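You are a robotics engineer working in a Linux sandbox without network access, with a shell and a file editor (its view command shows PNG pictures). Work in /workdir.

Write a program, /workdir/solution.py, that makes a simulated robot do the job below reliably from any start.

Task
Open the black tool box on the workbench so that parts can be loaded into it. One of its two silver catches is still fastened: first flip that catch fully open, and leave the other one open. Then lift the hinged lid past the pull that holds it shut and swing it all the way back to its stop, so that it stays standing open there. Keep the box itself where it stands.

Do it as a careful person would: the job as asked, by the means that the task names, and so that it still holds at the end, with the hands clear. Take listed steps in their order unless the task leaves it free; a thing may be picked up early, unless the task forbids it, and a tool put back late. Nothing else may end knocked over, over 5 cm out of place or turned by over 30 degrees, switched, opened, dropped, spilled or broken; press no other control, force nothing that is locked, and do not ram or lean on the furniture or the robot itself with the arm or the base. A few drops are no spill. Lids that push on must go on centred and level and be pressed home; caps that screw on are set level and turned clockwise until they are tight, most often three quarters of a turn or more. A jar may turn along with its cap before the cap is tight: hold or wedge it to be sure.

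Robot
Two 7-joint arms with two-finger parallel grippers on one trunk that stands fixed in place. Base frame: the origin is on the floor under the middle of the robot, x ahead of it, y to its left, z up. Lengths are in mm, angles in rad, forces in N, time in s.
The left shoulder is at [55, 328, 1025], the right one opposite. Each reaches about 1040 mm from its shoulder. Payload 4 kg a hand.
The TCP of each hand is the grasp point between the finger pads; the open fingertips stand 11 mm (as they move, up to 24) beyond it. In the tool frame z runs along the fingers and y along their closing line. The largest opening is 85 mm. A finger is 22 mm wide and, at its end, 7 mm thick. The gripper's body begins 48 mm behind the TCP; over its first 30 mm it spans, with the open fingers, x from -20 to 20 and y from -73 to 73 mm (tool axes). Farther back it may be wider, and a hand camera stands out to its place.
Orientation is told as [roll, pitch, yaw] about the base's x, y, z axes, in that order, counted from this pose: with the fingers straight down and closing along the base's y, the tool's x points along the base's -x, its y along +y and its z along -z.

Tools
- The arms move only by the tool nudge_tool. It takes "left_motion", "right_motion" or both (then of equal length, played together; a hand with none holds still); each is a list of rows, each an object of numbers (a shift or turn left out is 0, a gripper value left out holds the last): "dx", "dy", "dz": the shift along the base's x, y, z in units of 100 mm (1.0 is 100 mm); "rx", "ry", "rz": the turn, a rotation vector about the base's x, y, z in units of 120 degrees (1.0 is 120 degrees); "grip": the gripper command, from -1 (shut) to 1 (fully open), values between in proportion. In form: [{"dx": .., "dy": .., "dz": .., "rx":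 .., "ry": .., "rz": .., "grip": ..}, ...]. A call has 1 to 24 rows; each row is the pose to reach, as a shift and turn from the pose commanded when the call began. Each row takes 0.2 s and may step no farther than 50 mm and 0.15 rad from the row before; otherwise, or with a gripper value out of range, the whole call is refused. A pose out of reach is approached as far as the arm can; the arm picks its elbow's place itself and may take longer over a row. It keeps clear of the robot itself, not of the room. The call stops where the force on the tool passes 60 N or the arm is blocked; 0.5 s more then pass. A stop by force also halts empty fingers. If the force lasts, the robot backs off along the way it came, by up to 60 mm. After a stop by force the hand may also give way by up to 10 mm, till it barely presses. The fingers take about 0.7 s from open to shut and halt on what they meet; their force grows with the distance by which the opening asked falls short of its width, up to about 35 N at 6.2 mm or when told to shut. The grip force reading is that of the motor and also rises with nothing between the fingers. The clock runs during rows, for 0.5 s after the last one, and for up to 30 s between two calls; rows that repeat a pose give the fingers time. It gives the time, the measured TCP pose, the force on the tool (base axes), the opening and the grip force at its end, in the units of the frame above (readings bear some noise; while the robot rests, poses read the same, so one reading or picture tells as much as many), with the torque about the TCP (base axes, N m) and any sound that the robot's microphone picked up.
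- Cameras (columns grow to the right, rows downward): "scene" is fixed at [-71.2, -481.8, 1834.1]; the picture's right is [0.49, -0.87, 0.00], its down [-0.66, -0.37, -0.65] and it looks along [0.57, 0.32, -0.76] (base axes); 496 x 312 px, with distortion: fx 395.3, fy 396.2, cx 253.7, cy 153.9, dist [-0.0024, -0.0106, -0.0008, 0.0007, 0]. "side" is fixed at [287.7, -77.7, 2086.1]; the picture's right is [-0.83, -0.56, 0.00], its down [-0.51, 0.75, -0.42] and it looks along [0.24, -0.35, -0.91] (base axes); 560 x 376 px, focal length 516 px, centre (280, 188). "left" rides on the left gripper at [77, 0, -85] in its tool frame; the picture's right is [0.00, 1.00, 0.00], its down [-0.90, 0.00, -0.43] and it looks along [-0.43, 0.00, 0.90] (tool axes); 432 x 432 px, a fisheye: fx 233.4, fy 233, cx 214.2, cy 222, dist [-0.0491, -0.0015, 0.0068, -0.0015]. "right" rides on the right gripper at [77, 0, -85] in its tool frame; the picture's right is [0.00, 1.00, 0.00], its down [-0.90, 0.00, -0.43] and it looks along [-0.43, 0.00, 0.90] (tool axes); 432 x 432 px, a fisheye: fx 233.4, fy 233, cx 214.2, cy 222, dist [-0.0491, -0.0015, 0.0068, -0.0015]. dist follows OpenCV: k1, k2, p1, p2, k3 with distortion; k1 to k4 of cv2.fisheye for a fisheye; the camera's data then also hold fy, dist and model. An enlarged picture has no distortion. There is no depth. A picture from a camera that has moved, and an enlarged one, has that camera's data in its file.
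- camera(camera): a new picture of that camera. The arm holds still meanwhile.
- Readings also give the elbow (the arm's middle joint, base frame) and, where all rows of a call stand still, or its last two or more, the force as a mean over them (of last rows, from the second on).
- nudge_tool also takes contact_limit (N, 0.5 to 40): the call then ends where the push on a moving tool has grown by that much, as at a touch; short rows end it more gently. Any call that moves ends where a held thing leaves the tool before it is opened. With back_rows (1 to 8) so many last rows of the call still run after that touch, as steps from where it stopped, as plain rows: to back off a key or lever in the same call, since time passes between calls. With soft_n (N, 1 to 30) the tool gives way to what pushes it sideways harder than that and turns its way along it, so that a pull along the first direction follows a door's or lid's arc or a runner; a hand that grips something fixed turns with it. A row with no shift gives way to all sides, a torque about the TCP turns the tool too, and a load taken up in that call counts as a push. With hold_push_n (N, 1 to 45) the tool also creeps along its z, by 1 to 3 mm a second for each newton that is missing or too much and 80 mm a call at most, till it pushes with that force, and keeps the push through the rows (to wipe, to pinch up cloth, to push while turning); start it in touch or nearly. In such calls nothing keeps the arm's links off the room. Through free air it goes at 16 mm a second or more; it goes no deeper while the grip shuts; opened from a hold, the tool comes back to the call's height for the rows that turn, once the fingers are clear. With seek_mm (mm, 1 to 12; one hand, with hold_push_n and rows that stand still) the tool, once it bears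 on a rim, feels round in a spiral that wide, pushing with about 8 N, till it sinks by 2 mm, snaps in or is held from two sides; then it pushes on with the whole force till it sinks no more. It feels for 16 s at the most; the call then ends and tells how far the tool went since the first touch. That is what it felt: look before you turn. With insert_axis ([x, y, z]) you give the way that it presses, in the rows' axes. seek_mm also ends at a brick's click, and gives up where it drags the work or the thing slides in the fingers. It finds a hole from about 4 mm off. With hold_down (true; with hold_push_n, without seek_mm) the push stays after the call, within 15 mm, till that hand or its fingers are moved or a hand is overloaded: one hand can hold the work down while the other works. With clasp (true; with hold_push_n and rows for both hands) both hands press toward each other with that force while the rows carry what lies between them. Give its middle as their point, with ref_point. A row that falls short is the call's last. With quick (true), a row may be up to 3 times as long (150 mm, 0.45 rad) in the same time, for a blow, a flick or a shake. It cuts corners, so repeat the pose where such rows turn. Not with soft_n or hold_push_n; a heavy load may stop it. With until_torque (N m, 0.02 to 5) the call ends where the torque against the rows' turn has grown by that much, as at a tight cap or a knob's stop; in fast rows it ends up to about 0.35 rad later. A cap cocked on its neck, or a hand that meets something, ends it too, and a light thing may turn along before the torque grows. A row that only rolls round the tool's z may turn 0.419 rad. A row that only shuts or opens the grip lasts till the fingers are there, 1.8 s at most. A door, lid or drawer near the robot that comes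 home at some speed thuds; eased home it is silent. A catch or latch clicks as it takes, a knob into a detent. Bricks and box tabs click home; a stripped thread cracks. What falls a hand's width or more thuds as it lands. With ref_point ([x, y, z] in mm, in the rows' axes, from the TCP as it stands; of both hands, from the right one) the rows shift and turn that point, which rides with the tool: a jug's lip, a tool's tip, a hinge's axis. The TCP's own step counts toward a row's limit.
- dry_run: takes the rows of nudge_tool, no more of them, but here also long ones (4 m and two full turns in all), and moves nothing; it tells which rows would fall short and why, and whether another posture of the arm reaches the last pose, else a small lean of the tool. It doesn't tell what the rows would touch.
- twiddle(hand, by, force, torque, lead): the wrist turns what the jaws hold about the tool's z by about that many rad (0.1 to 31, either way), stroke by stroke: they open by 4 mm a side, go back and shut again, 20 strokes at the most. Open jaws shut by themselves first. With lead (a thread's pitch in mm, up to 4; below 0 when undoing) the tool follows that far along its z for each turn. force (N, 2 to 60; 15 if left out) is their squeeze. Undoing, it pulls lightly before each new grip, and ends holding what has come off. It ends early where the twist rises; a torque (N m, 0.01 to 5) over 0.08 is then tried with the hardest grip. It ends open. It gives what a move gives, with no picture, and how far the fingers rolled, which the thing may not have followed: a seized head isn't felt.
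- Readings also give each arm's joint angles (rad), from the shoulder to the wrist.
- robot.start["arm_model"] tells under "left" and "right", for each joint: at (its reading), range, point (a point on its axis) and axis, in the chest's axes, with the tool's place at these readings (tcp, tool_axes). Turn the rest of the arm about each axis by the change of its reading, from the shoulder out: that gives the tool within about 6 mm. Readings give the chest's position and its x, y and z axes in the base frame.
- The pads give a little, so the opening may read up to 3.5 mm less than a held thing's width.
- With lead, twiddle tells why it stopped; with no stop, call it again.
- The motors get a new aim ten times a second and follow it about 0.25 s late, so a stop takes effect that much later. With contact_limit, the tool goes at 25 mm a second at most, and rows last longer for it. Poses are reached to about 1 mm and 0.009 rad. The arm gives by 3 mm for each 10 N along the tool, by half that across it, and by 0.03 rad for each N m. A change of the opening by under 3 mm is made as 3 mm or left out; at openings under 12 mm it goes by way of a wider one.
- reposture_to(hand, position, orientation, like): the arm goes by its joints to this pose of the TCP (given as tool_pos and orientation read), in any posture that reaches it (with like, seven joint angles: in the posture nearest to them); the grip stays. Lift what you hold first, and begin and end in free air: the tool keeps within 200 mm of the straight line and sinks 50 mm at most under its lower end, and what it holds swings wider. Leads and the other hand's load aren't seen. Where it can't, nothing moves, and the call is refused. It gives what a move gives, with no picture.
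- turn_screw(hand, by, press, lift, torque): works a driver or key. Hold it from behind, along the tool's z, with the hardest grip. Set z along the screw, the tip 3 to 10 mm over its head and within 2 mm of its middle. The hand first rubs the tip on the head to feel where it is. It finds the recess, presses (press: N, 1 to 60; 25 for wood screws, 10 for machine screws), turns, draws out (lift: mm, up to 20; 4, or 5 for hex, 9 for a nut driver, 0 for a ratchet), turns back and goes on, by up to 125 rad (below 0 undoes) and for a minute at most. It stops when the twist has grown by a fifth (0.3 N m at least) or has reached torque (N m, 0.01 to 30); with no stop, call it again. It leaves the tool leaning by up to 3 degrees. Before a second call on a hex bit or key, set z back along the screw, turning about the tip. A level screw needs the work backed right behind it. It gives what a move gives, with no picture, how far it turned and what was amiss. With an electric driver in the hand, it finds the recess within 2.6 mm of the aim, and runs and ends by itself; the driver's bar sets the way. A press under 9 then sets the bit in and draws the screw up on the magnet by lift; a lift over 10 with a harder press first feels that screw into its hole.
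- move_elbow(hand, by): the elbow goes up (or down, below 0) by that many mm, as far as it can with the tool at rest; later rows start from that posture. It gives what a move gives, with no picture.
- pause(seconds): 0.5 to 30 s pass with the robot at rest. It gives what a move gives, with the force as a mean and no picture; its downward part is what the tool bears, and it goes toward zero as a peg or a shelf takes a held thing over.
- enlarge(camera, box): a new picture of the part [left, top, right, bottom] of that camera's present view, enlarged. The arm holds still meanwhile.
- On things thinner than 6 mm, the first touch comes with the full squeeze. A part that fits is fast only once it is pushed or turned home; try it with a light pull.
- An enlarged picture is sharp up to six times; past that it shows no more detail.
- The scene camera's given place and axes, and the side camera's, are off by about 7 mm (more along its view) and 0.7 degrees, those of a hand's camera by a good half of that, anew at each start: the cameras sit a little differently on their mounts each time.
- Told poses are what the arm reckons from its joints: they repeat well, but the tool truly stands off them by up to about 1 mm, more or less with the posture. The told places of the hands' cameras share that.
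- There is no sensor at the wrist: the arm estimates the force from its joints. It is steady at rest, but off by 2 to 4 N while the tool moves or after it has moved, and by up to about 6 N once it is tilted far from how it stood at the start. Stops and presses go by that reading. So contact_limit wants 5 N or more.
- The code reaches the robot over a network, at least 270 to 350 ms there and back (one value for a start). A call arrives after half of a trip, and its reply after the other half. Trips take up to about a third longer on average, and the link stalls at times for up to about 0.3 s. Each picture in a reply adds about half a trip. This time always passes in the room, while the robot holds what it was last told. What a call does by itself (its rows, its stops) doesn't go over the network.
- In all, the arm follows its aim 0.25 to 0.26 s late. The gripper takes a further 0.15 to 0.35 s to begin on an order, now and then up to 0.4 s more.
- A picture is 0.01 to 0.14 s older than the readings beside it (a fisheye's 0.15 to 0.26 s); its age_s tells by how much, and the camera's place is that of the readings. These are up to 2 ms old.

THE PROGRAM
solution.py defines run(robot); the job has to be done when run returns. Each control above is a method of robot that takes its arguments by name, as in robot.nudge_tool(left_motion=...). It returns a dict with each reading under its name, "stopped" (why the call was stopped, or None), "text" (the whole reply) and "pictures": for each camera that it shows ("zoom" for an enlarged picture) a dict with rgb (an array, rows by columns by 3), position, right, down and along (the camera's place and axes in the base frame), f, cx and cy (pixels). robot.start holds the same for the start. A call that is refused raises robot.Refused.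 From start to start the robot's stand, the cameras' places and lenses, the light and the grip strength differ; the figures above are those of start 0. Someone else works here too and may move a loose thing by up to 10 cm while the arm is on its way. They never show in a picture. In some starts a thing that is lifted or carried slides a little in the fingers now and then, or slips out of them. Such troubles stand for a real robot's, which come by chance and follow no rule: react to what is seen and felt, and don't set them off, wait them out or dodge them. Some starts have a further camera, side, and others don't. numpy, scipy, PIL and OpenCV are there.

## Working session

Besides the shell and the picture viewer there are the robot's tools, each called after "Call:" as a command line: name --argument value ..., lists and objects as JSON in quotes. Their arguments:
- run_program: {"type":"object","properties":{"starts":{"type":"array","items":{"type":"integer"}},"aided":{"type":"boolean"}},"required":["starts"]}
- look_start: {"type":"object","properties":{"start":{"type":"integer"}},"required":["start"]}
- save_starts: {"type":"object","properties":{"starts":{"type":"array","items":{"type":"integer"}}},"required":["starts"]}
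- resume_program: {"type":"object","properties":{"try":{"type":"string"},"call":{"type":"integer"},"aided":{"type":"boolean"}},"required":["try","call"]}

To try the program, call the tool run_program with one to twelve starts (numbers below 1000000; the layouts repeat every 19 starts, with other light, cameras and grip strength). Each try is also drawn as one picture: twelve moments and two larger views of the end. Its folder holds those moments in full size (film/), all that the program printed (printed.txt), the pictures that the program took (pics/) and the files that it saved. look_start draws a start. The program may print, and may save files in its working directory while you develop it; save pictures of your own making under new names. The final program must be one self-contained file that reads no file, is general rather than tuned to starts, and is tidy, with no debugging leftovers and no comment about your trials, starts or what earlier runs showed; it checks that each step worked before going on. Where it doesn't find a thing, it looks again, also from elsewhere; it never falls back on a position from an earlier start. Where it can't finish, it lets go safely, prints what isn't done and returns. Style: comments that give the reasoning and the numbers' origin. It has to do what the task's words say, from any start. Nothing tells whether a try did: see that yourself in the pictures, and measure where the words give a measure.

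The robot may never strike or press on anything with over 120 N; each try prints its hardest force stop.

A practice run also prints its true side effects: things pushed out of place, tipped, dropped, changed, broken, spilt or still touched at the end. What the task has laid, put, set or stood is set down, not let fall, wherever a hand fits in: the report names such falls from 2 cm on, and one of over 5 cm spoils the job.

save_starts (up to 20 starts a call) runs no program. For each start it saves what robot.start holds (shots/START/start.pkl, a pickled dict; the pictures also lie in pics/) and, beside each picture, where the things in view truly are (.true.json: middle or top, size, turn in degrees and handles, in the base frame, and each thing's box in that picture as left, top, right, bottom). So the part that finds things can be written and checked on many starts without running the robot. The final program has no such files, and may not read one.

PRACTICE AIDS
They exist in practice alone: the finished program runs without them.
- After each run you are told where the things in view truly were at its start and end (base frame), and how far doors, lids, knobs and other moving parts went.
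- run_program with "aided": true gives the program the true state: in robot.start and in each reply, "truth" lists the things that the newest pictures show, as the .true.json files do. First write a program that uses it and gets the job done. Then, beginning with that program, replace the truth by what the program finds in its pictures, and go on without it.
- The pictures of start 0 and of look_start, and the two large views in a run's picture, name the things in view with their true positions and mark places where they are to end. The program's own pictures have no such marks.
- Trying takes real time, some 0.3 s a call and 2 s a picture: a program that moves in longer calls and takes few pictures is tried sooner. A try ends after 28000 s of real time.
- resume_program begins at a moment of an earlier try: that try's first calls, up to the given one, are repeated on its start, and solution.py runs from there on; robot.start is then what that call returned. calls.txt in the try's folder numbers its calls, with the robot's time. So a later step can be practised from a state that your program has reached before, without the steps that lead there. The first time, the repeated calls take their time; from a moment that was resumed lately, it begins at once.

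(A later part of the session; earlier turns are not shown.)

Call:
run_program --starts '[3,4,5,6,7,8]' --aided true

```text
start 3: the program ran to its end; ended at 151 s after 84 calls; force stops 0; side effects: none; picture: runs/009_start3/film.png
truly, at the start (base frame, mm): tool box right catch middle [489.0, -572.0, 953.0], turned to -0.0 degrees (shut 0.0, open 90.0); tool box lid middle [599.0, -460.0, 970.0], turned to -0.0 degrees (shut 0.0, open 105.0); glue bottle cap middle [410.0, 350.0, 960.0], turned 90.0 degrees; wood glue bottle middle [410.0, 350.0, 875.0], turned 90.0 degrees; wood scrap middle [454.0, 228.0, 808.0], turned 150.0 degrees; steel parts dish middle [470.0, 215.0, 816.0], turned 180.0 degrees; wood scrap middle [488.0, 227.0, 808.0], turned -160.0 degrees; wood scrap middle [455.0, 200.0, 808.0], turned -175.0 degrees; glue dish middle [540.0, 330.0, 813.0], turned 180.0 degrees; wood scrap middle [484.0, 199.0, 809.0], turned -105.0 degrees; tool box left catch middle [436.0, -348.0, 901.0], turned to 90.0 degrees (shut 0.0, open 90.0); hand brush middle [525.0, 100.0, 839.0], turned 180.0 degrees; glue cup middle [615.0, 370.0, 825.0], turned 180.0 degrees; drill direction switch middle [474.0, -44.0, 964.0], slid to 4.0 (shut -4.0, open 4.0); cordless drill middle [481.0, -40.0, 936.0], turned 0.0 degrees; drill trigger middle [502.0, -40.0, 952.0], slid to -0.0 (shut 0.0, open 9.0)
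truly, at the end (base frame, mm): tool box right catch middle [435.0, -572.0, 901.0], turned to 90.0 degrees (shut 0.0, open 90.0); tool box lid middle [773.0, -461.0, 1020.0], turned to 105.0 degrees (shut 0.0, open 105.0); tool box left catch middle [436.0, -348.0, 901.0], turned to 90.0 degrees (shut 0.0, open 90.0); drill direction switch middle [474.0, -44.0, 964.0], slid to 4.0 (shut -4.0, open 4.0); cordless drill middle [481.0, -40.0, 936.0], turned 0.0 degrees; drill chuck middle [577.0, -40.0, 996.0], turned to -0.0 degrees (shut 0.0, open 360.0); tool box middle [599.0, -460.0, 865.0], turned -90.0 degrees; drill battery middle [480.0, -40.0, 823.0], turned 0.0 degrees; hardboard blank middle [655.0, -486.0, 802.0], turned 180.0 degrees; short compass strip middle [662.0, -708.0, 807.0], turned 172.0 degrees; hand brush middle [525.0, 100.0, 839.0], turned 180.0 degrees
truly, parts that move: tool box right catch turns from 0 (shut) to 90 (open) degrees: -0 at the start, -0 to 90 on the way, 90 at the end; tool box lid turns from 0 (shut) to 105 (open) degrees: -0 at the start, -0 to 105 on the way, 105 at the end; tool box left catch turns from 0 (shut) to 90 (open) degrees: 90 at the start, 90 to 90 on the way, 90 at the end; drill direction switch slides from -4 (shut) to 4 (open) mm: 4 at the start, 4 to 4 on the way, 4 at the end; drill trigger slides from 0 (shut) to 9 (open) mm: -0 at the start, -0 to -0 on the way, -0 at the end; spare bar clamp release tab turns from 0 (shut) to 18 (open) degrees: -0 at the start, -0 to -0 on the way, -0 at the end; drill chuck turns from 0 (shut) to 360 (open) degrees: -0 at the start, -0 to -0 on the way, -0 at the end
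.1 -0.3] F [ 2.  -1.3  1.7] gap 0.0  C=90.0 LC=90.0 L=-0.0 moved=[-2. -1.  0.] yaw=0.0 
ajar left t 93.2 err [-0.4 -0.1 -0.6] F [ 1.6 -1.9 -1.9] gap 0.0  C=90.0 LC=90.0 L=12.2 moved=[-1. -1.  0.] yaw=0.0 
near right t 97.4 err [ 0.4  0.4 -0.9] F [-0.3  2.1 -2.7] gap 85.2  C=90.0 LC=90.0 L=12.1 moved=[-1. -1.  0.] yaw=0.0 
inside right t 100.7 err [ 0.1  0.3 -0.1] F [ 0.3  0.4 -2.7] gap 85.2  C=90.0 LC=90.0 L=12.1 moved=[-1. -1.  0.] yaw=0.0 
take right t 103.3 err [-0.   0.1 -0.4] F [-2.5  1.7 -4.4] gap 85.2  C=90.0 LC=90.0 L=17.9 moved=[-1. -1.  0.] yaw=0.0 
park left t 110.5 err [ 0.2 -0.1 -0.1] F [ 2.3 -0.2  1.6] gap 85.2  C=90.0 LC=90.0 L=17.9 moved=[-1. -1.  0.] yaw=0.0 
swing right t 113.8 err [-0.   0.1 -0. ] F [-0.7  0.9 -3.9] gap 85.2  C=90.0 LC=90.0 L=30.0 moved=[-1. -1.  0.] yaw=0.0 
swing right t 115.9 err [ 0.   0.3 -0.3] F [-2.1  1.6 -5.3] gap 85.2  C=90.0 LC=90.0 L=42.1 moved=[-1. -1.  0.] yaw=0.0 
swing right t 118.0 err [-0.   0.1 -0.3] F [-0.7  3.2 -2.5] gap 85.2  C=90.0 LC=90.0 L=54.1 moved=[-1. -1.  0.] yaw=0.0 
swing right t 120.3 err [ 0.2 -0.1 -0.1] F [-0.9  0.1 -4.1] gap 85.2  C=90.0 LC=90.0 L=63.8 moved=[-1. -1.  0.] yaw=0.0 
swing right t 122.3 err [ 0.2  0.2 -0.4] F [-2.9  1.7 -0.8] gap 85.2  C=90.0 LC=90.0 L=68.2 moved=[-1. -1.  0.] yaw=0.0 
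free right t 124.3 err [-0.   0.1 -0.2] F [-0.1  0.3 -1.6] gap 85.2  C=90.0 LC=90.0 L=68.2 moved=[-1. -1.  0.] yaw=0.0 
astride right t 128.7 err [-0.2 -0.3 -0.4] F [ 0.3  1.7 -2.8] gap 85.2  C=90.0 LC=90.0 L=68.2 moved=[-1. -1.  0.] yaw=0.0 
g20 right t 131.6 err [-0.3 -0.3 -0.3] F [ 0.3  1.7 -2.8] gap 20.4  C=90.0 LC=90.0 L=68.2 moved=[-1. -1.  0.] yaw=0.0 
pinch right t 133.8 err [-0.5 -0.3  0.3] F [-1.9  1.6 -0.5] gap 4.1  C=90.0 LC=90.0 L=68.1 moved=[-1. -1.  0.] yaw=0.0 
carry right t 135.9 err [-0.  -0.5  0.7] F [ 0.3  1.6 -0.5] gap 4.1  C=90.0 LC=90.0 L=76.1 moved=[-1. -1.  0.] yaw=0.0 
carry right t 138.0 err [ 0.1 -0.6  0.8] F [-0.7  0.1 -2. ] gap 4.1  C=90.0 LC=90.0 L=85.4 moved=[-1. -1.  0.] yaw=0.0 
carry right t 140.1 err [-0.1 -0.7  0.8] F [-0.9  0.2  1.5] gap 4.1  C=90.0 LC=90.0 L=94.8 moved=[-1. -1.  0.] yaw=0.0 
carry right t 142.1 err [ 0.1 -0.6  0.7] F [ 0.2 -0.3 -0.5] gap 4.1  C=90.0 LC=90.0 L=104.2 moved=[-1. -1.  0.] yaw=0.0 
released right t 144.2 err [ 0.  -0.1  0.2] F [-0.1  0.4 -2.9] gap 40.0  C=90.0 LC=90.0 L=105.0 moved=[-1. -1.  0.] yaw=0.0 
clear right t 148.9 err [ 0.1  0.3 -0.1] F [ 0.2  0.8 -1.7] gap 85.2  C=90.0 LC=90.0 L=105.0 moved=[-1. -1.  0.] yaw=0.0

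start 4: the program ran to its end; ended at 150 s after 84 calls; force stops 0; side effects: none; picture: runs/009_start4/film.png
truly, at the start (base frame, mm): tool box right catch middle [821.0, -58.0, 953.0], turned to -0.0 degrees (shut 0.0, open 90.0); tool box lid middle [820.0, 98.0, 970.0], turned to -0.0 degrees (shut 0.0, open 105.0); drill direction switch middle [437.0, 304.0, 964.0], slid to 4.0 (shut -4.0, open 4.0); cordless drill middle [439.0, 312.0, 936.0], turned 45.0 degrees; drill chuck middle [507.0, 380.0, 996.0], turned to -0.0 degrees (shut 0.0, open 360.0)
truly, at the end (base frame, mm): tool box right catch middle [782.0, -97.0, 901.0], turned to 90.0 degrees (shut 0.0, open 90.0); tool box lid middle [943.0, 221.0, 1020.0], turned to 105.0 degrees (shut 0.0, open 105.0); drill chuck middle [507.0, 380.0, 996.0], turned to -0.0 degrees (shut 0.0, open 360.0); tool box left catch middle [625.0, 63.0, 901.0], turned to 90.0 degrees (shut 0.0, open 90.0); third batten screw middle [686.0, 332.0, 828.0], turned to 1440.0 degrees (shut 0.0, open 1800.0); drill trigger middle [454.0, 327.0, 952.0], slid to -0.0 (shut 0.0, open 9.0); drill direction switch middle [437.0, 304.0, 964.0], slid to 4.0 (shut -4.0, open 4.0); tool box middle [819.0, 98.0, 865.0], turned -45.0 degrees; second batten screw middle [757.0, 403.0, 828.0], turned to 1440.0 degrees (shut 0.0, open 1800.0); cordless drill middle [439.0, 312.0, 936.0], turned 45.0 degrees; stop batten middle [721.0, 368.0, 809.0], turned -135.0 degrees; aluminium ruler middle [1022.0, -194.0, 801.0], turned -132.0 degrees; short video lamp middle [638.0, -680.0, 793.0], turned -135.0 degrees; hardboard blank middle [877.0, 119.0, 802.0], turned -135.0 degrees
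truly, parts that move: tool box right catch turns from 0 (shut) to 90 (open) degrees: -0 at the start, -0 to 90 on the way, 90 at the end; tool box lid turns from 0 (shut) to 105 (open) degrees: -0 at the start, -0 to 105 on the way, 105 at the end; drill direction switch slides from -4 (shut) to 4 (open) mm: 4 at the start, 4 to 4 on the way, 4 at the end; drill chuck turns from 0 (shut) to 360 (open) degrees: -0 at the start, -0 to -0 on the way, -0 at the end; tool box left catch turns from 0 (shut) to 90 (open) degrees: 90 at the start, 90 to 90 on the way, 90 at the end; drill trigger slides from 0 (shut) to 9 (open) mm: -0 at the start, -0 to -0 on the way, -0 at the end; spare bar clamp release tab turns from 0 (shut) to 18 (open) degrees: -0 at the start, -0 to -0 on the way, -0 at the end; fourth batten screw turns from 0 (shut) to 1800 (open) degrees: -0 at the start, -0 to -0 on the way, -0 at the end
0.0  C=90.0 LC=90.0 L=-0.0 moved=[-1.4  0.   0. ] yaw=-0.4 
ajar right t 93.2 err [-0.1  0.4  0.1] F [-2.2 -0.9 -4.8] gap 0.0  C=90.0 LC=90.0 L=12.3 moved=[-1.4  0.   0. ] yaw=-0.4 
near left t 97.2 err [-0.1 -0.1 -0.5] F [1.6 0.8 1.5] gap 85.1  C=90.0 LC=90.0 L=12.2 moved=[-0.7 -0.7  0. ] yaw=-0.4 
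inside left t 100.5 err [ 0.3 -0.5 -0.3] F [ 1.1  1.5 -0.8] gap 85.1  C=90.0 LC=90.0 L=12.2 moved=[-0.7 -0.7  0. ] yaw=-0.4 
take left t 103.2 err [-0.2  0.2  0.3] F [ 0.4  0.1 -2.4] gap 85.1  C=90.0 LC=90.0 L=18.1 moved=[-0.7 -0.7  0. ] yaw=-0.4 
park right t 109.9 err [-0.3  0.4 -0.3] F [-0.4 -1.2 -0.9] gap 85.1  C=90.0 LC=90.0 L=18.0 moved=[-0.7 -0.7  0. ] yaw=-0.4 
swing left t 113.1 err [-0.3  0.1 -0.2] F [-0.1  1.4 -3.7] gap 85.1  C=90.0 LC=90.0 L=30.0 moved=[-0.7 -0.7  0. ] yaw=-0.4 
swing left t 115.2 err [ 0.   0.3 -0.5] F [ 1.1  1.  -0.8] gap 85.1  C=90.0 LC=90.0 L=42.1 moved=[-0.7 -0.7  0. ] yaw=-0.4 
swing left t 117.2 err [0.5 0.5 0.2] F [ 0.6  0.1 -0.9] gap 85.1  C=90.0 LC=90.0 L=54.4 moved=[-0.7 -0.7  0. ] yaw=-0.4 
swing left t 119.3 err [0.2 0.6 0.2] F [-0.3  1.3 -0.2] gap 85.1  C=90.0 LC=90.0 L=64.0 moved=[-0.7 -0.7  0. ] yaw=-0.4 
swing left t 121.4 err [ 0.2  0.3 -0.5] F [ 1.1  1.6 -0.8] gap 85.1  C=90.0 LC=90.0 L=68.3 moved=[-0.7 -0.7  0. ] yaw=-0.4 
free left t 123.3 err [-0.  -0.   0.5] F [3.5 1.  1.7] gap 85.1  C=90.0 LC=90.0 L=68.3 moved=[-0.7 -0.7  0. ] yaw=-0.4 
astride left t 127.7 err [0.2 0.4 0.3] F [ 0.4  1.1 -1. ] gap 85.1  C=90.0 LC=90.0 L=68.3 moved=[-0.7 -0.7  0. ] yaw=-0.4 
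g20 left t 130.5 err [-0.1  0.4  0.2] F [ 0.3  1.1 -1.1] gap 19.6  C=90.0 LC=90.0 L=68.3 moved=[-0.7 -0.7  0. ] yaw=-0.4 
pinch left t 132.7 err [-0.2  0.4  0.3] F [ 0.4  0.8 -0.6] gap 4.0  C=90.0 LC=90.0 L=68.3 moved=[-0.7 -0.7  0. ] yaw=-0.4 
carry left t 134.8 err [-0.1  0.4  0.3] F [-1.1  2.5 -0.6] gap 4.0  C=90.0 LC=90.0 L=76.1 moved=[-0.7 -0.7  0. ] yaw=-0.4 
carry left t 136.8 err [-0.1  0.4  0.4] F [0.4 3.6 1.7] gap 4.0  C=90.0 LC=90.0 L=85.5 moved=[-0.7 -0.7  0. ] yaw=-0.4 
carry left t 139.0 err [0.1 0.5 0.5] F [1.1 1.3 0.3] gap 4.0  C=90.0 LC=90.0 L=94.9 moved=[-0.7 -0.7  0. ] yaw=-0.4 
carry left t 141.0 err [ 0.6  0.6 -0. ] F [2.3 0.8 2.7] gap 4.0  C=90.0 LC=90.0 L=104.3 moved=[-0.7 -0.7  0. ] yaw=-0.4 
released left t 142.9 err [-0.   0.1  0.1] F [2.2 0.6 1.3] gap 40.0  C=90.0 LC=90.0 L=105.0 moved=[-0.7 -0.7  0. ] yaw=-0.4 
clear left t 147.8 err [0.2 0.3 0.1] F [2.1 0.3 0.9] gap 85.1  C=90.0 LC=90.0 L=105.0 moved=[-0.7 -0.7  0. ] yaw=-0.4

start 5: the program ran to its end; ended at 147 s after 84 calls; force stops 0; side effects: none; picture: runs/009_start5/film.png
truly, at the start (base frame, mm): tool box right catch middle [857.0, -23.0, 953.0], turned to -0.0 degrees (shut 0.0, open 90.0); tool box lid middle [855.0, 134.0, 970.0], turned to -0.0 degrees (shut 0.0, open 105.0); drill direction switch middle [473.0, 340.0, 964.0], slid to 4.0 (shut -4.0, open 4.0); cordless drill middle [474.0, 347.0, 936.0], turned 45.0 degrees; drill chuck middle [542.0, 415.0, 996.0], turned to -0.0 degrees (shut 0.0, open 360.0)
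truly, at the end (base frame, mm): tool box right catch middle [818.0, -63.0, 901.0], turned to 90.0 degrees (shut 0.0, open 90.0); tool box lid middle [979.0, 255.0, 1020.0], turned to 105.0 degrees (shut 0.0, open 105.0); drill chuck middle [542.0, 415.0, 996.0], turned to -0.0 degrees (shut 0.0, open 360.0); tool box left catch middle [660.0, 96.0, 901.0], turned to 90.0 degrees (shut 0.0, open 90.0); third batten screw middle [721.0, 368.0, 828.0], turned to 1440.0 degrees (shut 0.0, open 1800.0); drill trigger middle [490.0, 362.0, 952.0], slid to -0.0 (shut 0.0, open 9.0); drill direction switch middle [473.0, 340.0, 964.0], slid to 4.0 (shut -4.0, open 4.0); tool box middle [855.0, 132.0, 865.0], turned -45.0 degrees; cordless drill middle [474.0, 347.0, 936.0], turned 45.0 degrees; second batten screw middle [792.0, 439.0, 828.0], turned to 1440.0 degrees (shut 0.0, open 1800.0); stop batten middle [757.0, 403.0, 809.0], turned -135.0 degrees; aluminium ruler middle [1057.0, -159.0, 801.0], turned -132.0 degrees; short video lamp middle [673.0, -645.0, 793.0], turned -135.0 degrees; hardboard blank middle [913.0, 155.0, 802.0], turned -135.0 degrees
truly, parts that move: tool box right catch turns from 0 (shut) to 90 (open) degrees: -0 at the start, -0 to 90 on the way, 90 at the end; tool box lid turns from 0 (shut) to 105 (open) degrees: -0 at the start, -0 to 105 on the way, 105 at the end; drill direction switch slides from -4 (shut) to 4 (open) mm: 4 at the start, 4 to 4 on the way, 4 at the end; drill chuck turns from 0 (shut) to 360 (open) degrees: -0 at the start, -0 to -0 on the way, -0 at the end; tool box left catch turns from 0 (shut) to 90 (open) degrees: 90 at the start, 90 to 90 on the way, 90 at the end; drill trigger slides from 0 (shut) to 9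 (open) mm: -0 at the start, -0 to -0 on the way, -0 at the end; spare bar clamp release tab turns from 0 (shut) to 18 (open) degrees: -0 at the start, -0 to -0 on the way, -0 at the end; fourth batten screw turns from 0 (shut) to 1800 (open) degrees: -0 at the start, -0 to -0 on the way, -0 at the end
 LC=90.0 L=-0.0 moved=[-2.1 -0.7  0. ] yaw=0.0 
ajar right t 90.7 err [-0.4 -0.5 -0.2] F [ 1.3 -4.7 -2.6] gap 0.0  C=90.0 LC=90.0 L=12.4 moved=[-2.1 -0.7  0. ] yaw=0.0 
near left t 94.5 err [-0.1  0.2 -0.5] F [ 2.3 -3.7 -1.8] gap 85.1  C=90.0 LC=90.0 L=12.3 moved=[-2.1 -0.7  0. ] yaw=0.0 
inside left t 97.6 err [ 0.1  0.  -0.9] F [ 2.3 -3.  -1.9] gap 85.1  C=90.0 LC=90.0 L=12.2 moved=[-2.1 -0.7  0. ] yaw=0.0 
take left t 100.3 err [-0.3 -0.1  0.1] F [ 2.3 -3.3 -4.5] gap 85.1  C=90.0 LC=90.0 L=17.9 moved=[-2.1 -0.7  0. ] yaw=0.0 
park right t 108.4 err [-0.1 -0.1 -0.1] F [ 1.8 -4.9 -1.2] gap 85.1  C=90.0 LC=90.0 L=17.8 moved=[-2.1 -0.7  0. ] yaw=0.0 
swing left t 111.5 err [ 0.  -0.2 -0.2] F [ 1.5 -2.5 -3.6] gap 85.1  C=90.0 LC=90.0 L=29.9 moved=[-2.1 -0.7  0. ] yaw=0.0 
swing left t 113.6 err [-0.2 -0.3 -0.3] F [ 1.9 -2.9 -4. ] gap 85.1  C=90.0 LC=90.0 L=41.9 moved=[-2.1 -0.7  0. ] yaw=0.0 
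swing left t 115.7 err [-0.   0.1 -0.5] F [ 1.5 -2.5 -3.8] gap 85.1  C=90.0 LC=90.0 L=53.9 moved=[-2.1 -0.7  0. ] yaw=0.0 
swing left t 117.7 err [ 0.  0. -0.] F [ 2.9 -2.3 -2.7] gap 85.1  C=90.0 LC=90.0 L=63.6 moved=[-2.1 -0.7  0. ] yaw=0.0 
swing left t 119.7 err [-0.3  0.   0. ] F [ 2.1 -3.4 -3.1] gap 85.1  C=90.0 LC=90.0 L=68.4 moved=[-2.1 -0.7  0. ] yaw=0.0 
free left t 121.6 err [-0.1 -0.6  0.1] F [ 2.5 -3.6 -1.9] gap 85.1  C=90.0 LC=90.0 L=68.4 moved=[-2.1 -0.7  0. ] yaw=0.0 
astride left t 125.8 err [-0.1  0.1 -0.3] F [ 4.  -3.7 -5.1] gap 85.1  C=90.0 LC=90.0 L=68.4 moved=[-2.1 -0.7  0. ] yaw=0.0 
g20 left t 128.8 err [-0.3  0.2  0. ] F [ 4.1 -3.8 -5.2] gap 20.5  C=90.0 LC=90.0 L=68.4 moved=[-2.1 -0.7  0. ] yaw=0.0 
pinch left t 130.7 err [-0.4  0.1  0. ] F [ 4.  -3.6 -5. ] gap 3.8  C=90.0 LC=90.0 L=68.3 moved=[-2.1 -0.7  0. ] yaw=0.0 
carry left t 132.7 err [-0.6  0.1  0.2] F [ 3.5 -4.9 -2.9] gap 3.8  C=90.0 LC=90.0 L=76.1 moved=[-2.1 -0.7  0. ] yaw=0.0 
carry left t 134.7 err [ 0.1 -0.2  0.6] F [ 3.6 -5.3 -2.1] gap 3.8  C=90.0 LC=90.0 L=85.6 moved=[-2.1 -0.7  0. ] yaw=0.0 
carry left t 136.8 err [ 0.1 -0.1  0.5] F [ 3.8 -5.8 -1.1] gap 3.8  C=90.0 LC=90.0 L=95.0 moved=[-2.1 -0.7  0. ] yaw=0.0 
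carry left t 138.9 err [ 0.7 -0.2  0.4] F [ 5.  -4.9 -0.1] gap 3.8  C=90.0 LC=90.0 L=104.6 moved=[-2.1 -0.7  0. ] yaw=0.0 
released left t 140.9 err [-0.1  0.7  0.7] F [ 2.5 -3.9 -1.9] gap 40.0  C=90.0 LC=90.0 L=105.0 moved=[-2.1 -0.7  0. ] yaw=0.0 
clear left t 145.4 err [-0.6  0.4 -0.1] F [ 2.5 -3.5 -2.2] gap 85.1  C=90.0 LC=90.0 L=105.0 moved=[-2.1 -0.7  0. ] yaw=0.0

start 6: the program ran to its end; ended at 154 s after 84 calls; force stops 0; side effects: none; picture: runs/009_start6/film.png
truly, at the start (base frame, mm): tool box right catch middle [489.0, -572.0, 953.0], turned to -0.0 degrees (shut 0.0, open 90.0); tool box lid middle [599.0, -460.0, 970.0], turned to -0.0 degrees (shut 0.0, open 105.0); glue bottle cap middle [410.0, 350.0, 960.0], turned 90.0 degrees; wood glue bottle middle [410.0, 350.0, 875.0], turned 90.0 degrees; wood scrap middle [454.0, 228.0, 808.0], turned 150.0 degrees; steel parts dish middle [470.0, 215.0, 816.0], turned 180.0 degrees; wood scrap middle [488.0, 227.0, 808.0], turned -160.0 degrees; wood scrap middle [455.0, 200.0, 808.0], turned -175.0 degrees; glue dish middle [540.0, 330.0, 813.0], turned 180.0 degrees; wood scrap middle [484.0, 199.0, 809.0], turned -105.0 degrees; tool box left catch middle [436.0, -348.0, 901.0], turned to 90.0 degrees (shut 0.0, open 90.0); hand brush middle [525.0, 100.0, 839.0], turned 180.0 degrees; glue cup middle [615.0, 370.0, 825.0], turned 180.0 degrees; drill direction switch middle [474.0, -44.0, 964.0], slid to 4.0 (shut -4.0, open 4.0); cordless drill middle [481.0, -40.0, 936.0], turned 0.0 degrees; drill trigger middle [502.0, -40.0, 952.0], slid to -0.0 (shut 0.0, open 9.0)
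truly, at the end (base frame, mm): tool box right catch middle [435.0, -572.0, 901.0], turned to 90.0 degrees (shut 0.0, open 90.0); tool box lid middle [774.0, -461.0, 1020.0], turned to 105.0 degrees (shut 0.0, open 105.0); tool box left catch middle [436.0, -348.0, 901.0], turned to 90.0 degrees (shut 0.0, open 90.0); drill direction switch middle [474.0, -44.0, 964.0], slid to 4.0 (shut -4.0, open 4.0); cordless drill middle [481.0, -40.0, 936.0], turned 0.0 degrees; drill chuck middle [577.0, -40.0, 996.0], turned to -0.0 degrees (shut 0.0, open 360.0); tool box middle [599.0, -460.0, 865.0], turned -90.0 degrees; drill battery middle [480.0, -40.0, 823.0], turned 0.0 degrees; hardboard blank middle [655.0, -486.0, 802.0], turned 180.0 degrees; short compass strip middle [662.0, -708.0, 807.0], turned 172.0 degrees; hand brush middle [525.0, 100.0, 839.0], turned 180.0 degrees
truly, parts that move: tool box right catch turns from 0 (shut) to 90 (open) degrees: -0 at the start, -0 to 90 on the way, 90 at the end; tool box lid turns from 0 (shut) to 105 (open) degrees: -0 at the start, -0 to 105 on the way, 105 at the end; tool box left catch turns from 0 (shut) to 90 (open) degrees: 90 at the start, 90 to 90 on the way, 90 at the end; drill direction switch slides from -4 (shut) to 4 (open) mm: 4 at the start, 4 to 4 on the way, 4 at the end; drill trigger slides from 0 (shut) to 9 (open) mm: -0 at the start, -0 to -0 on the way, -0 at the end; spare bar clamp release tab turns from 0 (shut) to 18 (open) degrees: -0 at the start, -0 to -0 on the way, -0 at the end; drill chuck turns from 0 (shut) to 360 (open) degrees: -0 at the start, -0 to -0 on the way, -0 at the end
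1  0.2 -0.3] F [-0.9 -0.3 -2.8] gap 0.0  C=90.0 LC=90.0 L=-0.0 moved=[-1. -1.  0.] yaw=0.0 
ajar left t 100.0 err [ 0.1  0.  -0.4] F [ 0.3 -0.9 -5.7] gap 0.0  C=90.0 LC=90.0 L=12.7 moved=[-1. -1.  0.] yaw=0.0 
near right t 103.6 err [ 0.2 -0.  -0.7] F [-3.  -2.  -1.2] gap 85.0  C=90.0 LC=90.0 L=12.7 moved=[-1. -1.  0.] yaw=0.0 
inside right t 106.7 err [ 1.   0.5 -0.2] F [-2.9 -1.6 -0.8] gap 85.0  C=90.0 LC=90.0 L=12.7 moved=[-1. -1.  0.] yaw=0.0 
take right t 109.3 err [ 0.6  0.5 -1. ] F [-3.3 -2.3 -5.3] gap 85.0  C=90.0 LC=90.0 L=17.6 moved=[-1. -1.  0.] yaw=0.0 
park left t 116.2 err [ 0.3  0.  -0. ] F [-0.7 -2.4 -3. ] gap 85.0  C=90.0 LC=90.0 L=17.7 moved=[-1. -1.  0.] yaw=0.0 
swing right t 119.2 err [ 0.2  0.2 -0.3] F [-4.7 -2.8 -3.4] gap 85.0  C=90.0 LC=90.0 L=29.7 moved=[-1. -1.  0.] yaw=0.0 
swing right t 121.2 err [0.6 0.2 0.2] F [-3.7 -1.7 -2.3] gap 85.0  C=90.0 LC=90.0 L=41.9 moved=[-1. -1.  0.] yaw=0.0 
swing right t 123.3 err [ 0.3 -0.  -0.8] F [-3.9 -1.6 -2.5] gap 85.0  C=90.0 LC=90.0 L=53.7 moved=[-1. -1.  0.] yaw=0.0 
swing right t 125.3 err [ 0.1 -0.  -0.8] F [-3.2 -2.3 -1.9] gap 85.0  C=90.0 LC=90.0 L=63.1 moved=[-1. -1.  0.] yaw=0.0 
swing right t 127.3 err [ 0.5  0.7 -0.5] F [-3.6 -1.7 -1.4] gap 85.0  C=90.0 LC=90.0 L=67.8 moved=[-1. -1.  0.] yaw=0.0 
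free right t 129.1 err [ 0.3 -0.1 -0.7] F [-2.7 -1.1 -1.3] gap 85.0  C=90.0 LC=90.0 L=67.8 moved=[-1. -1.  0.] yaw=0.0 
astride right t 133.2 err [-0.1  0.5 -0.3] F [-2.9 -3.8 -0.6] gap 85.0  C=90.0 LC=90.0 L=67.8 moved=[-1. -1.  0.] yaw=0.0 
g20 right t 135.9 err [ 0.3 -0.2 -0.4] F [-3.6 -3.1 -0.2] gap 19.5  C=90.0 LC=90.0 L=67.8 moved=[-1. -1.  0.] yaw=0.0 
pinch right t 137.8 err [-0.1 -0.3  1.3] F [-4.2 -3.   2.8] gap 3.9  C=90.0 LC=90.0 L=67.8 moved=[-1. -1.  0.] yaw=0.0 
carry right t 139.8 err [ 0.4 -0.2  1.5] F [-4.9 -3.   1.6] gap 3.9  C=90.0 LC=90.0 L=75.7 moved=[-1. -1.  0.] yaw=0.0 
carry right t 141.9 err [0.6 0.  1.5] F [-2.6 -2.3  1.3] gap 3.9  C=90.0 LC=90.0 L=85.2 moved=[-1. -1.  0.] yaw=0.0 
carry right t 143.9 err [ 1.2 -0.5  1.4] F [-2.1 -0.7  1.3] gap 3.9  C=90.0 LC=90.0 L=94.7 moved=[-1. -1.  0.] yaw=0.0 
carry right t 145.9 err [ 1.4 -0.1  1.4] F [-2.1 -2.6  1.6] gap 3.9  C=90.0 LC=90.0 L=104.2 moved=[-1. -1.  0.] yaw=0.0 
released right t 148.3 err [ 1.9 -0.4  1.5] F [-3.6 -1.5 -2.3] gap 40.2  C=90.0 LC=90.0 L=105.0 moved=[-1. -1.  0.] yaw=0.0 
clear right t 152.8 err [ 0.2 -0.2 -0.2] F [-2.9 -1.3 -1.9] gap 85.0  C=90.0 LC=90.0 L=105.0 moved=[-1. -1.  0.] yaw=0.0

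start 7: the program ran to its end; ended at 146 s after 84 calls; force stops 0; side effects: none; picture: runs/009_start7/film.png
truly, at the start (base frame, mm): tool box right catch middle [821.0, -58.0, 953.0], turned to -0.0 degrees (shut 0.0, open 90.0); tool box lid middle [820.0, 98.0, 970.0], turned to -0.0 degrees (shut 0.0, open 105.0); drill direction switch middle [437.0, 304.0, 964.0], slid to 4.0 (shut -4.0, open 4.0); cordless drill middle [439.0, 312.0, 936.0], turned 45.0 degrees; drill chuck middle [507.0, 380.0, 996.0], turned to -0.0 degrees (shut 0.0, open 360.0)
truly, at the end (base frame, mm): tool box right catch middle [783.0, -97.0, 901.0], turned to 90.0 degrees (shut 0.0, open 90.0); tool box lid middle [943.0, 221.0, 1020.0], turned to 105.0 degrees (shut 0.0, open 105.0); drill chuck middle [507.0, 380.0, 996.0], turned to -0.0 degrees (shut 0.0, open 360.0); tool box left catch middle [625.0, 62.0, 901.0], turned to 90.0 degrees (shut 0.0, open 90.0); third batten screw middle [686.0, 332.0, 828.0], turned to 1440.0 degrees (shut 0.0, open 1800.0); drill trigger middle [454.0, 327.0, 952.0], slid to -0.0 (shut 0.0, open 9.0); drill direction switch middle [437.0, 304.0, 964.0], slid to 4.0 (shut -4.0, open 4.0); tool box middle [820.0, 98.0, 865.0], turned -45.0 degrees; cordless drill middle [439.0, 312.0, 936.0], turned 45.0 degrees; stop batten middle [721.0, 368.0, 809.0], turned -135.0 degrees; aluminium ruler middle [1022.0, -194.0, 801.0], turned -132.0 degrees; short video lamp middle [638.0, -680.0, 793.0], turned -135.0 degrees; hardboard blank middle [877.0, 119.0, 802.0], turned -135.0 degrees
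truly, parts that move: tool box right catch turns from 0 (shut) to 90 (open) degrees: -0 at the start, -0 to 90 on the way, 90 at the end; tool box lid turns from 0 (shut) to 105 (open) degrees: -0 at the start, -0 to 105 on the way, 105 at the end; drill direction switch slides from -4 (shut) to 4 (open) mm: 4 at the start, 4 to 4 on the way, 4 at the end; drill chuck turns from 0 (shut) to 360 (open) degrees: -0 at the start, -0 to -0 on the way, -0 at the end; tool box left catch turns from 0 (shut) to 90 (open) degrees: 90 at the start, 90 to 90 on the way, 90 at the end; drill trigger slides from 0 (shut) to 9 (open) mm: -0 at the start, -0 to -0 on the way, -0 at the end; spare bar clamp release tab turns from 0 (shut) to 18 (open) degrees: -0 at the start, -0 to -0 on the way, -0 at the end; fourth batten screw turns from 0 (shut) to 1800 (open) degrees: -0 at the start, -0 to -0 on the way, -0 at the end
gap 0.0  C=90.0 LC=90.0 L=-0.0 moved=[-0.7 -0.7  0. ] yaw=0.0 
ajar right t 90.6 err [-0.3  0.1 -0.4] F [4.3 0.4 0.3] gap 0.0  C=90.0 LC=90.0 L=12.4 moved=[-0.7 -0.7  0. ] yaw=0.0 
near left t 94.5 err [0.  0.5 0.2] F [-5.5 -3.8  2.2] gap 85.2  C=90.0 LC=90.0 L=12.5 moved=[-0.7 -0.7  0. ] yaw=0.0 
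inside left t 97.7 err [-0.3 -0.2 -0.2] F [-6.9 -2.9  0.6] gap 85.2  C=90.0 LC=90.0 L=12.4 moved=[-0.7 -0.7  0. ] yaw=0.0 
take left t 100.3 err [-0.4  0.  -0.4] F [-6.4 -3.4 -1.9] gap 85.2  C=90.0 LC=90.0 L=17.8 moved=[-0.7 -0.7  0. ] yaw=0.0 
park right t 107.2 err [-0.1  0.   0.2] F [4.2 0.6 2.7] gap 85.2  C=90.0 LC=90.0 L=17.8 moved=[-0.7 -0.7  0. ] yaw=0.0 
swing left t 110.2 err [-0.1 -0.3 -0.2] F [-6.9 -3.  -2.1] gap 85.2  C=90.0 LC=90.0 L=29.9 moved=[-0.7 -0.7  0. ] yaw=0.0 
swing left t 112.3 err [-0.3  0.1 -0.5] F [-7.7 -2.2 -0.3] gap 85.2  C=90.0 LC=90.0 L=42.0 moved=[-0.7 -0.7  0. ] yaw=0.0 
swing left t 114.4 err [-0.2  0.1 -0.2] F [-6.9 -3.7 -0.1] gap 85.2  C=90.0 LC=90.0 L=54.0 moved=[-0.7 -0.7  0. ] yaw=0.0 
swing left t 116.4 err [0.  0.4 0.1] F [-6.3 -3.7 -0.2] gap 85.2  C=90.0 LC=90.0 L=63.8 moved=[-0.7 -0.7  0. ] yaw=0.0 
swing left t 118.5 err [-0.3  0.2 -0.3] F [-7.2 -4.  -0.3] gap 85.2  C=90.0 LC=90.0 L=68.2 moved=[-0.7 -0.7  0. ] yaw=0.0 
free left t 120.3 err [-0.6 -0.1 -0.7] F [-5.1 -3.5  1.8] gap 85.2  C=90.0 LC=90.0 L=68.2 moved=[-0.7 -0.7  0. ] yaw=0.0 
astride left t 124.5 err [-0.5  0.4  0.2] F [-7.1 -4.1  1.2] gap 85.2  C=90.0 LC=90.0 L=68.2 moved=[-0.7 -0.7  0. ] yaw=0.0 
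g20 left t 127.2 err [-0.1  0.   0. ] F [-6.6 -4.4  0.9] gap 20.4  C=90.0 LC=90.0 L=68.2 moved=[-0.7 -0.7  0. ] yaw=0.0 
pinch left t 129.3 err [-0.2  0.   0.4] F [-7.4 -4.3  2.7] gap 4.0  C=90.0 LC=90.0 L=68.2 moved=[-0.7 -0.7  0. ] yaw=0.0 
carry left t 131.3 err [0.1 0.2 0.8] F [-9.1 -2.9  3.7] gap 4.0  C=90.0 LC=90.0 L=76.0 moved=[-0.7 -0.7  0. ] yaw=0.0 
carry left t 133.4 err [-0.2 -0.2  0.6] F [-7.6 -4.3  3.4] gap 4.0  C=90.0 LC=90.0 L=85.3 moved=[-0.7 -0.7  0. ] yaw=0.0 
carry left t 135.4 err [-0.1 -0.1  0.9] F [-7.4 -5.9  3.5] gap 4.0  C=90.0 LC=90.0 L=94.6 moved=[-0.7 -0.7  0. ] yaw=0.0 
carry left t 137.5 err [0.2 0.1 0.3] F [-4.5 -4.7  3.5] gap 4.0  C=90.0 LC=90.0 L=104.1 moved=[-0.7 -0.7  0. ] yaw=0.0 
released left t 139.5 err [-0.6 -0.6  0.6] F [-5.7 -3.6  0.3] gap 40.0  C=90.0 LC=90.0 L=105.0 moved=[-0.7 -0.7  0. ] yaw=0.0 
clear left t 144.0 err [-0.3 -0.3 -0.2] F [-4.8 -4.1  1.4] gap 84.8  C=90.0 LC=90.0 L=105.0 moved=[-0.7 -0.7  0. ] yaw=0.0

start 8: the program ran to its end; ended at 145 s after 84 calls; force stops 0; side effects: none; picture: runs/009_start8/film.png
truly, at the start (base frame, mm): tool box right catch middle [857.0, -23.0, 953.0], turned to -0.0 degrees (shut 0.0, open 90.0); tool box lid middle [855.0, 134.0, 970.0], turned to -0.0 degrees (shut 0.0, open 105.0); drill direction switch middle [473.0, 340.0, 964.0], slid to 4.0 (shut -4.0, open 4.0); cordless drill middle [474.0, 347.0, 936.0], turned 45.0 degrees; drill chuck middle [542.0, 415.0, 996.0], turned to -0.0 degrees (shut 0.0, open 360.0)
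truly, at the end (base frame, mm): tool box right catch middle [818.0, -62.0, 901.0], turned to 90.0 degrees (shut 0.0, open 90.0); tool box lid middle [979.0, 256.0, 1020.0], turned to 105.0 degrees (shut 0.0, open 105.0); drill chuck middle [542.0, 415.0, 996.0], turned to -0.0 degrees (shut 0.0, open 360.0); tool box left catch middle [660.0, 97.0, 901.0], turned to 90.0 degrees (shut 0.0, open 90.0); third batten screw middle [721.0, 368.0, 828.0], turned to 1440.0 degrees (shut 0.0, open 1800.0); drill trigger middle [490.0, 362.0, 952.0], slid to -0.0 (shut 0.0, open 9.0); drill direction switch middle [473.0, 340.0, 964.0], slid to 4.0 (shut -4.0, open 4.0); tool box middle [855.0, 133.0, 865.0], turned -45.0 degrees; cordless drill middle [474.0, 347.0, 936.0], turned 45.0 degrees; stop batten middle [757.0, 403.0, 809.0], turned -135.0 degrees; aluminium ruler middle [1057.0, -159.0, 801.0], turned -132.0 degrees; short video lamp middle [673.0, -645.0, 793.0], turned -135.0 degrees; hardboard blank middle [913.0, 155.0, 802.0], turned -135.0 degrees
truly, parts that move: tool box right catch turns from 0 (shut) to 90 (open) degrees: -0 at the start, -0 to 90 on the way, 90 at the end; tool box lid turns from 0 (shut) to 105 (open) degrees: -0 at the start, -0 to 105 on the way, 105 at the end; drill direction switch slides from -4 (shut) to 4 (open) mm: 4 at the start, 4 to 4 on the way, 4 at the end; drill chuck turns from 0 (shut) to 360 (open) degrees: -0 at the start, -0 to -0 on the way, -0 at the end; tool box left catch turns from 0 (shut) to 90 (open) degrees: 90 at the start, 90 to 90 on the way, 90 at the end; drill trigger slides from 0 (shut) to 9 (open) mm: -0 at the start, -0 to -0 on the way, -0 at the end; spare bar clamp release tab turns from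 0 (shut) to 18 (open) degrees: -0 at the start, -0 to -0 on the way, -0 at the end; fourth batten screw turns from 0 (shut) to 1800 (open) degrees: -0 at the start, -0 to -0 on the way, -0 at the end
90.0 LC=90.0 L=-0.0 moved=[-1.4  0.   0. ] yaw=0.0 
ajar right t 89.7 err [-0.  -0.1 -0.5] F [ 0.9 -2.8 -4.4] gap 0.0  C=90.0 LC=90.0 L=12.4 moved=[-1.4  0.   0. ] yaw=0.0 
near left t 93.5 err [0.7 0.2 0.2] F [-2.1 -0.5 -1. ] gap 85.2  C=90.0 LC=90.0 L=12.4 moved=[-1.4  0.   0. ] yaw=0.0 
inside left t 96.6 err [ 0.2 -0.2 -0.3] F [-2.7  0.3 -3.7] gap 85.2  C=90.0 LC=90.0 L=12.4 moved=[-1.4  0.   0. ] yaw=0.0 
take left t 99.3 err [-0.1  0.2 -0.3] F [-3.9  0.6 -5.6] gap 85.2  C=90.0 LC=90.0 L=17.7 moved=[-1.4  0.   0. ] yaw=0.0 
park right t 106.1 err [-0.1  0.   0. ] F [ 1.1 -0.2 -1.6] gap 84.9  C=90.0 LC=90.0 L=17.6 moved=[-1.4  0.   0. ] yaw=0.0 
swing left t 109.2 err [-0.1  0.3 -0.4] F [-1.8 -0.4 -4.4] gap 85.2  C=90.0 LC=90.0 L=29.8 moved=[-1.4  0.   0. ] yaw=0.0 
swing left t 111.2 err [ 0.  -0.1  0. ] F [-2.3  0.1 -3.2] gap 85.2  C=90.0 LC=90.0 L=41.9 moved=[-1.4  0.   0. ] yaw=0.0 
swing left t 113.2 err [0.  0.2 0.1] F [-2.1 -0.8 -4.9] gap 85.2  C=90.0 LC=90.0 L=54.1 moved=[-1.4  0.   0. ] yaw=0.0 
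swing left t 115.3 err [-0.1  0.   0.1] F [-1.4 -0.4 -2.4] gap 85.2  C=90.0 LC=90.0 L=63.6 moved=[-1.4  0.   0. ] yaw=0.0 
swing left t 117.3 err [ 0.7 -0.1  0.6] F [-1.3 -0.1 -1.7] gap 85.2  C=90.0 LC=90.0 L=68.6 moved=[-1.4  0.   0. ] yaw=0.0 
free left t 119.2 err [-0.5  0.1 -0.3] F [-1.5 -0.4 -1. ] gap 85.2  C=90.0 LC=90.0 L=68.6 moved=[-1.4  0.   0. ] yaw=0.0 
astride left t 123.5 err [-0.4 -0.2  0.2] F [-2.1 -1.6 -3. ] gap 85.2  C=90.0 LC=90.0 L=68.6 moved=[-1.4  0.   0. ] yaw=0.0 
g20 left t 126.7 err [-0.6 -0.1  0.2] F [-2.1 -1.5 -3. ] gap 20.1  C=90.0 LC=90.0 L=68.6 moved=[-1.4  0.   0. ] yaw=0.0 
pinch left t 128.6 err [-0.9 -0.1  0.7] F [-3.  -1.6 -1.5] gap 3.9  C=90.0 LC=90.0 L=68.5 moved=[-1.4  0.   0. ] yaw=0.0 
carry left t 130.7 err [-0.6  0.1  0.8] F [-2.8 -1.  -1.1] gap 3.9  C=90.0 LC=90.0 L=76.4 moved=[-1.4  0.   0. ] yaw=0.0 
carry left t 132.7 err [-0.4 -0.4  1. ] F [-1.5 -2.6  0.6] gap 3.9  C=90.0 LC=90.0 L=85.8 moved=[-1.4  0.   0. ] yaw=0.0 
carry left t 134.8 err [-0.7 -0.5  0.9] F [-1.2 -3.5  1.4] gap 3.9  C=90.0 LC=90.0 L=95.1 moved=[-1.4  0.   0. ] yaw=0.0 
carry left t 136.8 err [-0.  -0.5  1.2] F [ 0.4 -3.1  1.1] gap 3.9  C=90.0 LC=90.0 L=104.6 moved=[-1.4  0.   0. ] yaw=0.0 
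released left t 138.9 err [-0.  -0.2  0.4] F [-1.4 -1.3 -1.3] gap 39.9  C=90.0 LC=90.0 L=105.0 moved=[-1.4  0.   0. ] yaw=0.0 
clear left t 143.5 err [-0.4  0.3  0.2] F [-2.4 -0.6 -2.1] gap 85.2  C=90.0 LC=90.0 L=105.0 moved=[-1.4  0.   0. ] yaw=0.0
```

```bash
cd /workdir && for s in 3 4 5 8; do grep -E '^(survey|arc|let go|clear right)' runs/009_start$s/printed.txt | head -11 | sed -E 's/ t [0-9.]+//; s/LC=.*moved/ moved/'; done
```

```text
survey 1.179172519759026
arc 15 right err [0.3 0.  0.5] F [-1.4  1.1  1.3] gap 40.0  C=13.9  moved=[0. 0. 0.] yaw=0.0 
arc 32 right err [0.5 0.2 0.6] F [1.  1.8 1.7] gap 40.0  C=31.3  moved=[0. 0. 0.] yaw=0.0 
arc 49 right err [ 1.  -0.2  1.2] F [5.2 1.9 0.7] gap 40.0  C=48.4  moved=[0. 0. 0.] yaw=0.0 
arc 66 right err [1.1 0.  0.9] F [3.1 3.1 2.3] gap 40.0  C=66.6  moved=[-1.  0.  0.] yaw=0.0 
arc 76 right err [1.1 0.  1.4] F [3.2 0.4 1.2] gap 40.0  C=76.4  moved=[-1.  0.  0.] yaw=0.0 
arc 81 right err [0.8 0.1 1.3] F [1.7 4.  4.6] gap 40.0  C=81.5  moved=[-1. -1.  0.] yaw=0.0 
arc 86 right err [1.  0.2 1.7] F [4.  1.1 3.2] gap 40.0  C=86.3  moved=[-1. -1.  0.] yaw=0.0 
arc 91 right err [0.6 0.2 3.4] F [1.8 4.1 6.6] gap 40.0  C=90.0  moved=[-1. -1.  0.] yaw=0.0 
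let go right err [0.5 0.1 3.4] F [ 0.8  2.1 -1.9] gap 66.0  C=90.0  moved=[-2. -1.  0.] yaw=0.0 
clear right err [0.  0.2 0.3] F [-0.1  1.8 -2. ] gap 85.2  C=90.0  moved=[-2. -1.  0.] yaw=0.0 
survey 0.8080531027533224
arc 15 right err [ 1.2 -0.1  0.4] F [ 4.4 -2.3 -0.9] gap 40.0  C=13.1  moved=[0. 0. 0.] yaw=0.0 
arc 32 right err [0.5 0.1 0.9] F [ 2.5 -0.1 -0.6] gap 40.0  C=30.7  moved=[0. 0. 0.] yaw=0.0 
arc 49 right err [1.9 0.2 2.7] F [ 3.7 -0.1  2.9] gap 40.0  C=47.2  moved=[-0.7 -0.7  0. ] yaw=-0.4 
arc 66 right err [1.9 0.3 2.9] F [ 3.  -0.5  3.3] gap 40.0  C=65.8  moved=[-0.7 -0.7  0. ] yaw=-0.4 
arc 76 right err [2.2 0.5 3.9] F [ 3.5 -0.6  2.5] gap 40.0  C=75.7  moved=[-0.7 -0.7  0. ] yaw=-0.4 
arc 81 right err [2.1 0.3 2.9] F [2.2 0.4 3.6] gap 40.0  C=81.7  moved=[-0.7 -0.7  0. ] yaw=-0.4 
arc 86 right err [2.3 0.4 4.2] F [4.2 0.1 4.1] gap 40.0  C=85.9  moved=[-0.7 -0.7  0. ] yaw=-0.4 
arc 91 right err [2.1 0.3 5.7] F [2.3 0.4 7.6] gap 40.0  C=90.0  moved=[-0.7 -0.7  0. ] yaw=-0.4 
let go right err [2.2 0.2 5.8] F [ 0.2 -0.5  0.6] gap 66.0  C=90.0  moved=[-1.4  0.   0. ] yaw=-0.4 
clear right err [-0.1 -0.2  0.2] F [ 1.1 -1.6 -0.7] gap 85.1  C=90.0  moved=[-1.4  0.   0. ] yaw=-0.4 
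survey 0.5512613596164192
arc 15 right err [ 1.2  1.  -0.3] F [ 4.9 -0.6  1.8] gap 40.0  C=13.2  moved=[0. 0. 0.] yaw=0.0 
arc 32 right err [0.7 0.6 0. ] F [ 4.1 -0.6  1.8] gap 40.0  C=30.8  moved=[0. 0. 0.] yaw=0.0 
arc 49 right err [1.4 0.6 1.2] F [ 5.3 -1.2  2.2] gap 40.0  C=48.7  moved=[-0.7 -0.7  0. ] yaw=0.0 
arc 66 right err [2.1 0.3 2.6] F [ 5.1 -1.6  1.9] gap 40.0  C=67.0  moved=[-1.4  0.   0. ] yaw=0.0 
arc 76 right err [2.3 0.6 4.4] F [ 5.7 -1.5  1.7] gap 40.0  C=76.4  moved=[-2.1 -0.7  0. ] yaw=0.0 
arc 81 right err [2.3 0.5 3.8] F [ 4.9 -1.3  2.4] gap 40.0  C=82.4  moved=[-2.1 -0.7  0. ] yaw=0.0 
arc 86 right err [2.6 0.6 4.8] F [ 5.4 -2.4  3.5] gap 40.0  C=87.0  moved=[-2.1 -0.7  0. ] yaw=0.0 
arc 91 right err [2.8 0.4 7.9] F [ 3.7 -2.1  7.6] gap 40.0  C=90.0  moved=[-2.1 -0.7  0. ] yaw=0.0 
let go right err [2.7 0.3 8. ] F [ 0.7 -3.7  2. ] gap 66.6  C=89.9  moved=[-2.1 -0.7  0. ] yaw=0.0 
clear right err [-0.6 -0.2 -0.3] F [ 1.3 -3.7 -0.4] gap 85.1  C=89.9  moved=[-2.1 -0.7  0. ] yaw=0.0 
survey 0.5647578794845358
arc 15 right err [1.1 0.1 0.7] F [ 4.9 -0.2 -1.6] gap 39.9  C=13.4  moved=[0.7 0.7 0. ] yaw=0.0 
arc 32 right err [0.3 0.2 0.3] F [ 3.3  0.6 -1. ] gap 39.9  C=31.2  moved=[0. 0. 0.] yaw=0.0 
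arc 49 right err [ 0.7  0.2 -0.1] F [ 3.9 -0.1  1.6] gap 39.9  C=50.8  moved=[0. 0. 0.] yaw=0.0 
arc 66 right err [1.4 0.6 0.8] F [ 7.5 -2.   1.5] gap 39.9  C=68.5  moved=[0. 0. 0.] yaw=0.0 
arc 76 right err [2.2 0.4 1.7] F [7.7 0.4 1.5] gap 39.9  C=78.7  moved=[-0.7 -0.7  0. ] yaw=0.0 
arc 81 right err [2.3 0.6 2.3] F [ 9.7 -1.1  1.6] gap 39.9  C=83.6  moved=[-1.4  0.   0. ] yaw=0.0 
arc 86 right err [2.2 0.7 3.1] F [ 6.6 -0.8  1.8] gap 39.9  C=88.4  moved=[-1.4  0.   0. ] yaw=0.0 
arc 91 right err [2.3 0.8 7.8] F [ 5.4 -0.3  6.4] gap 39.9  C=90.0  moved=[-1.4  0.   0. ] yaw=0.0 
let go right err [2.3 0.8 7.9] F [ 1.  -1.4 -1.7] gap 66.0  C=90.0  moved=[-1.4  0.   0. ] yaw=0.0 
clear right err [ 0.3 -0.3 -0.4] F [ 2.1 -1.7 -1.4] gap 85.2  C=90.0  moved=[-1.4  0.   0. ] yaw=0.0 
```

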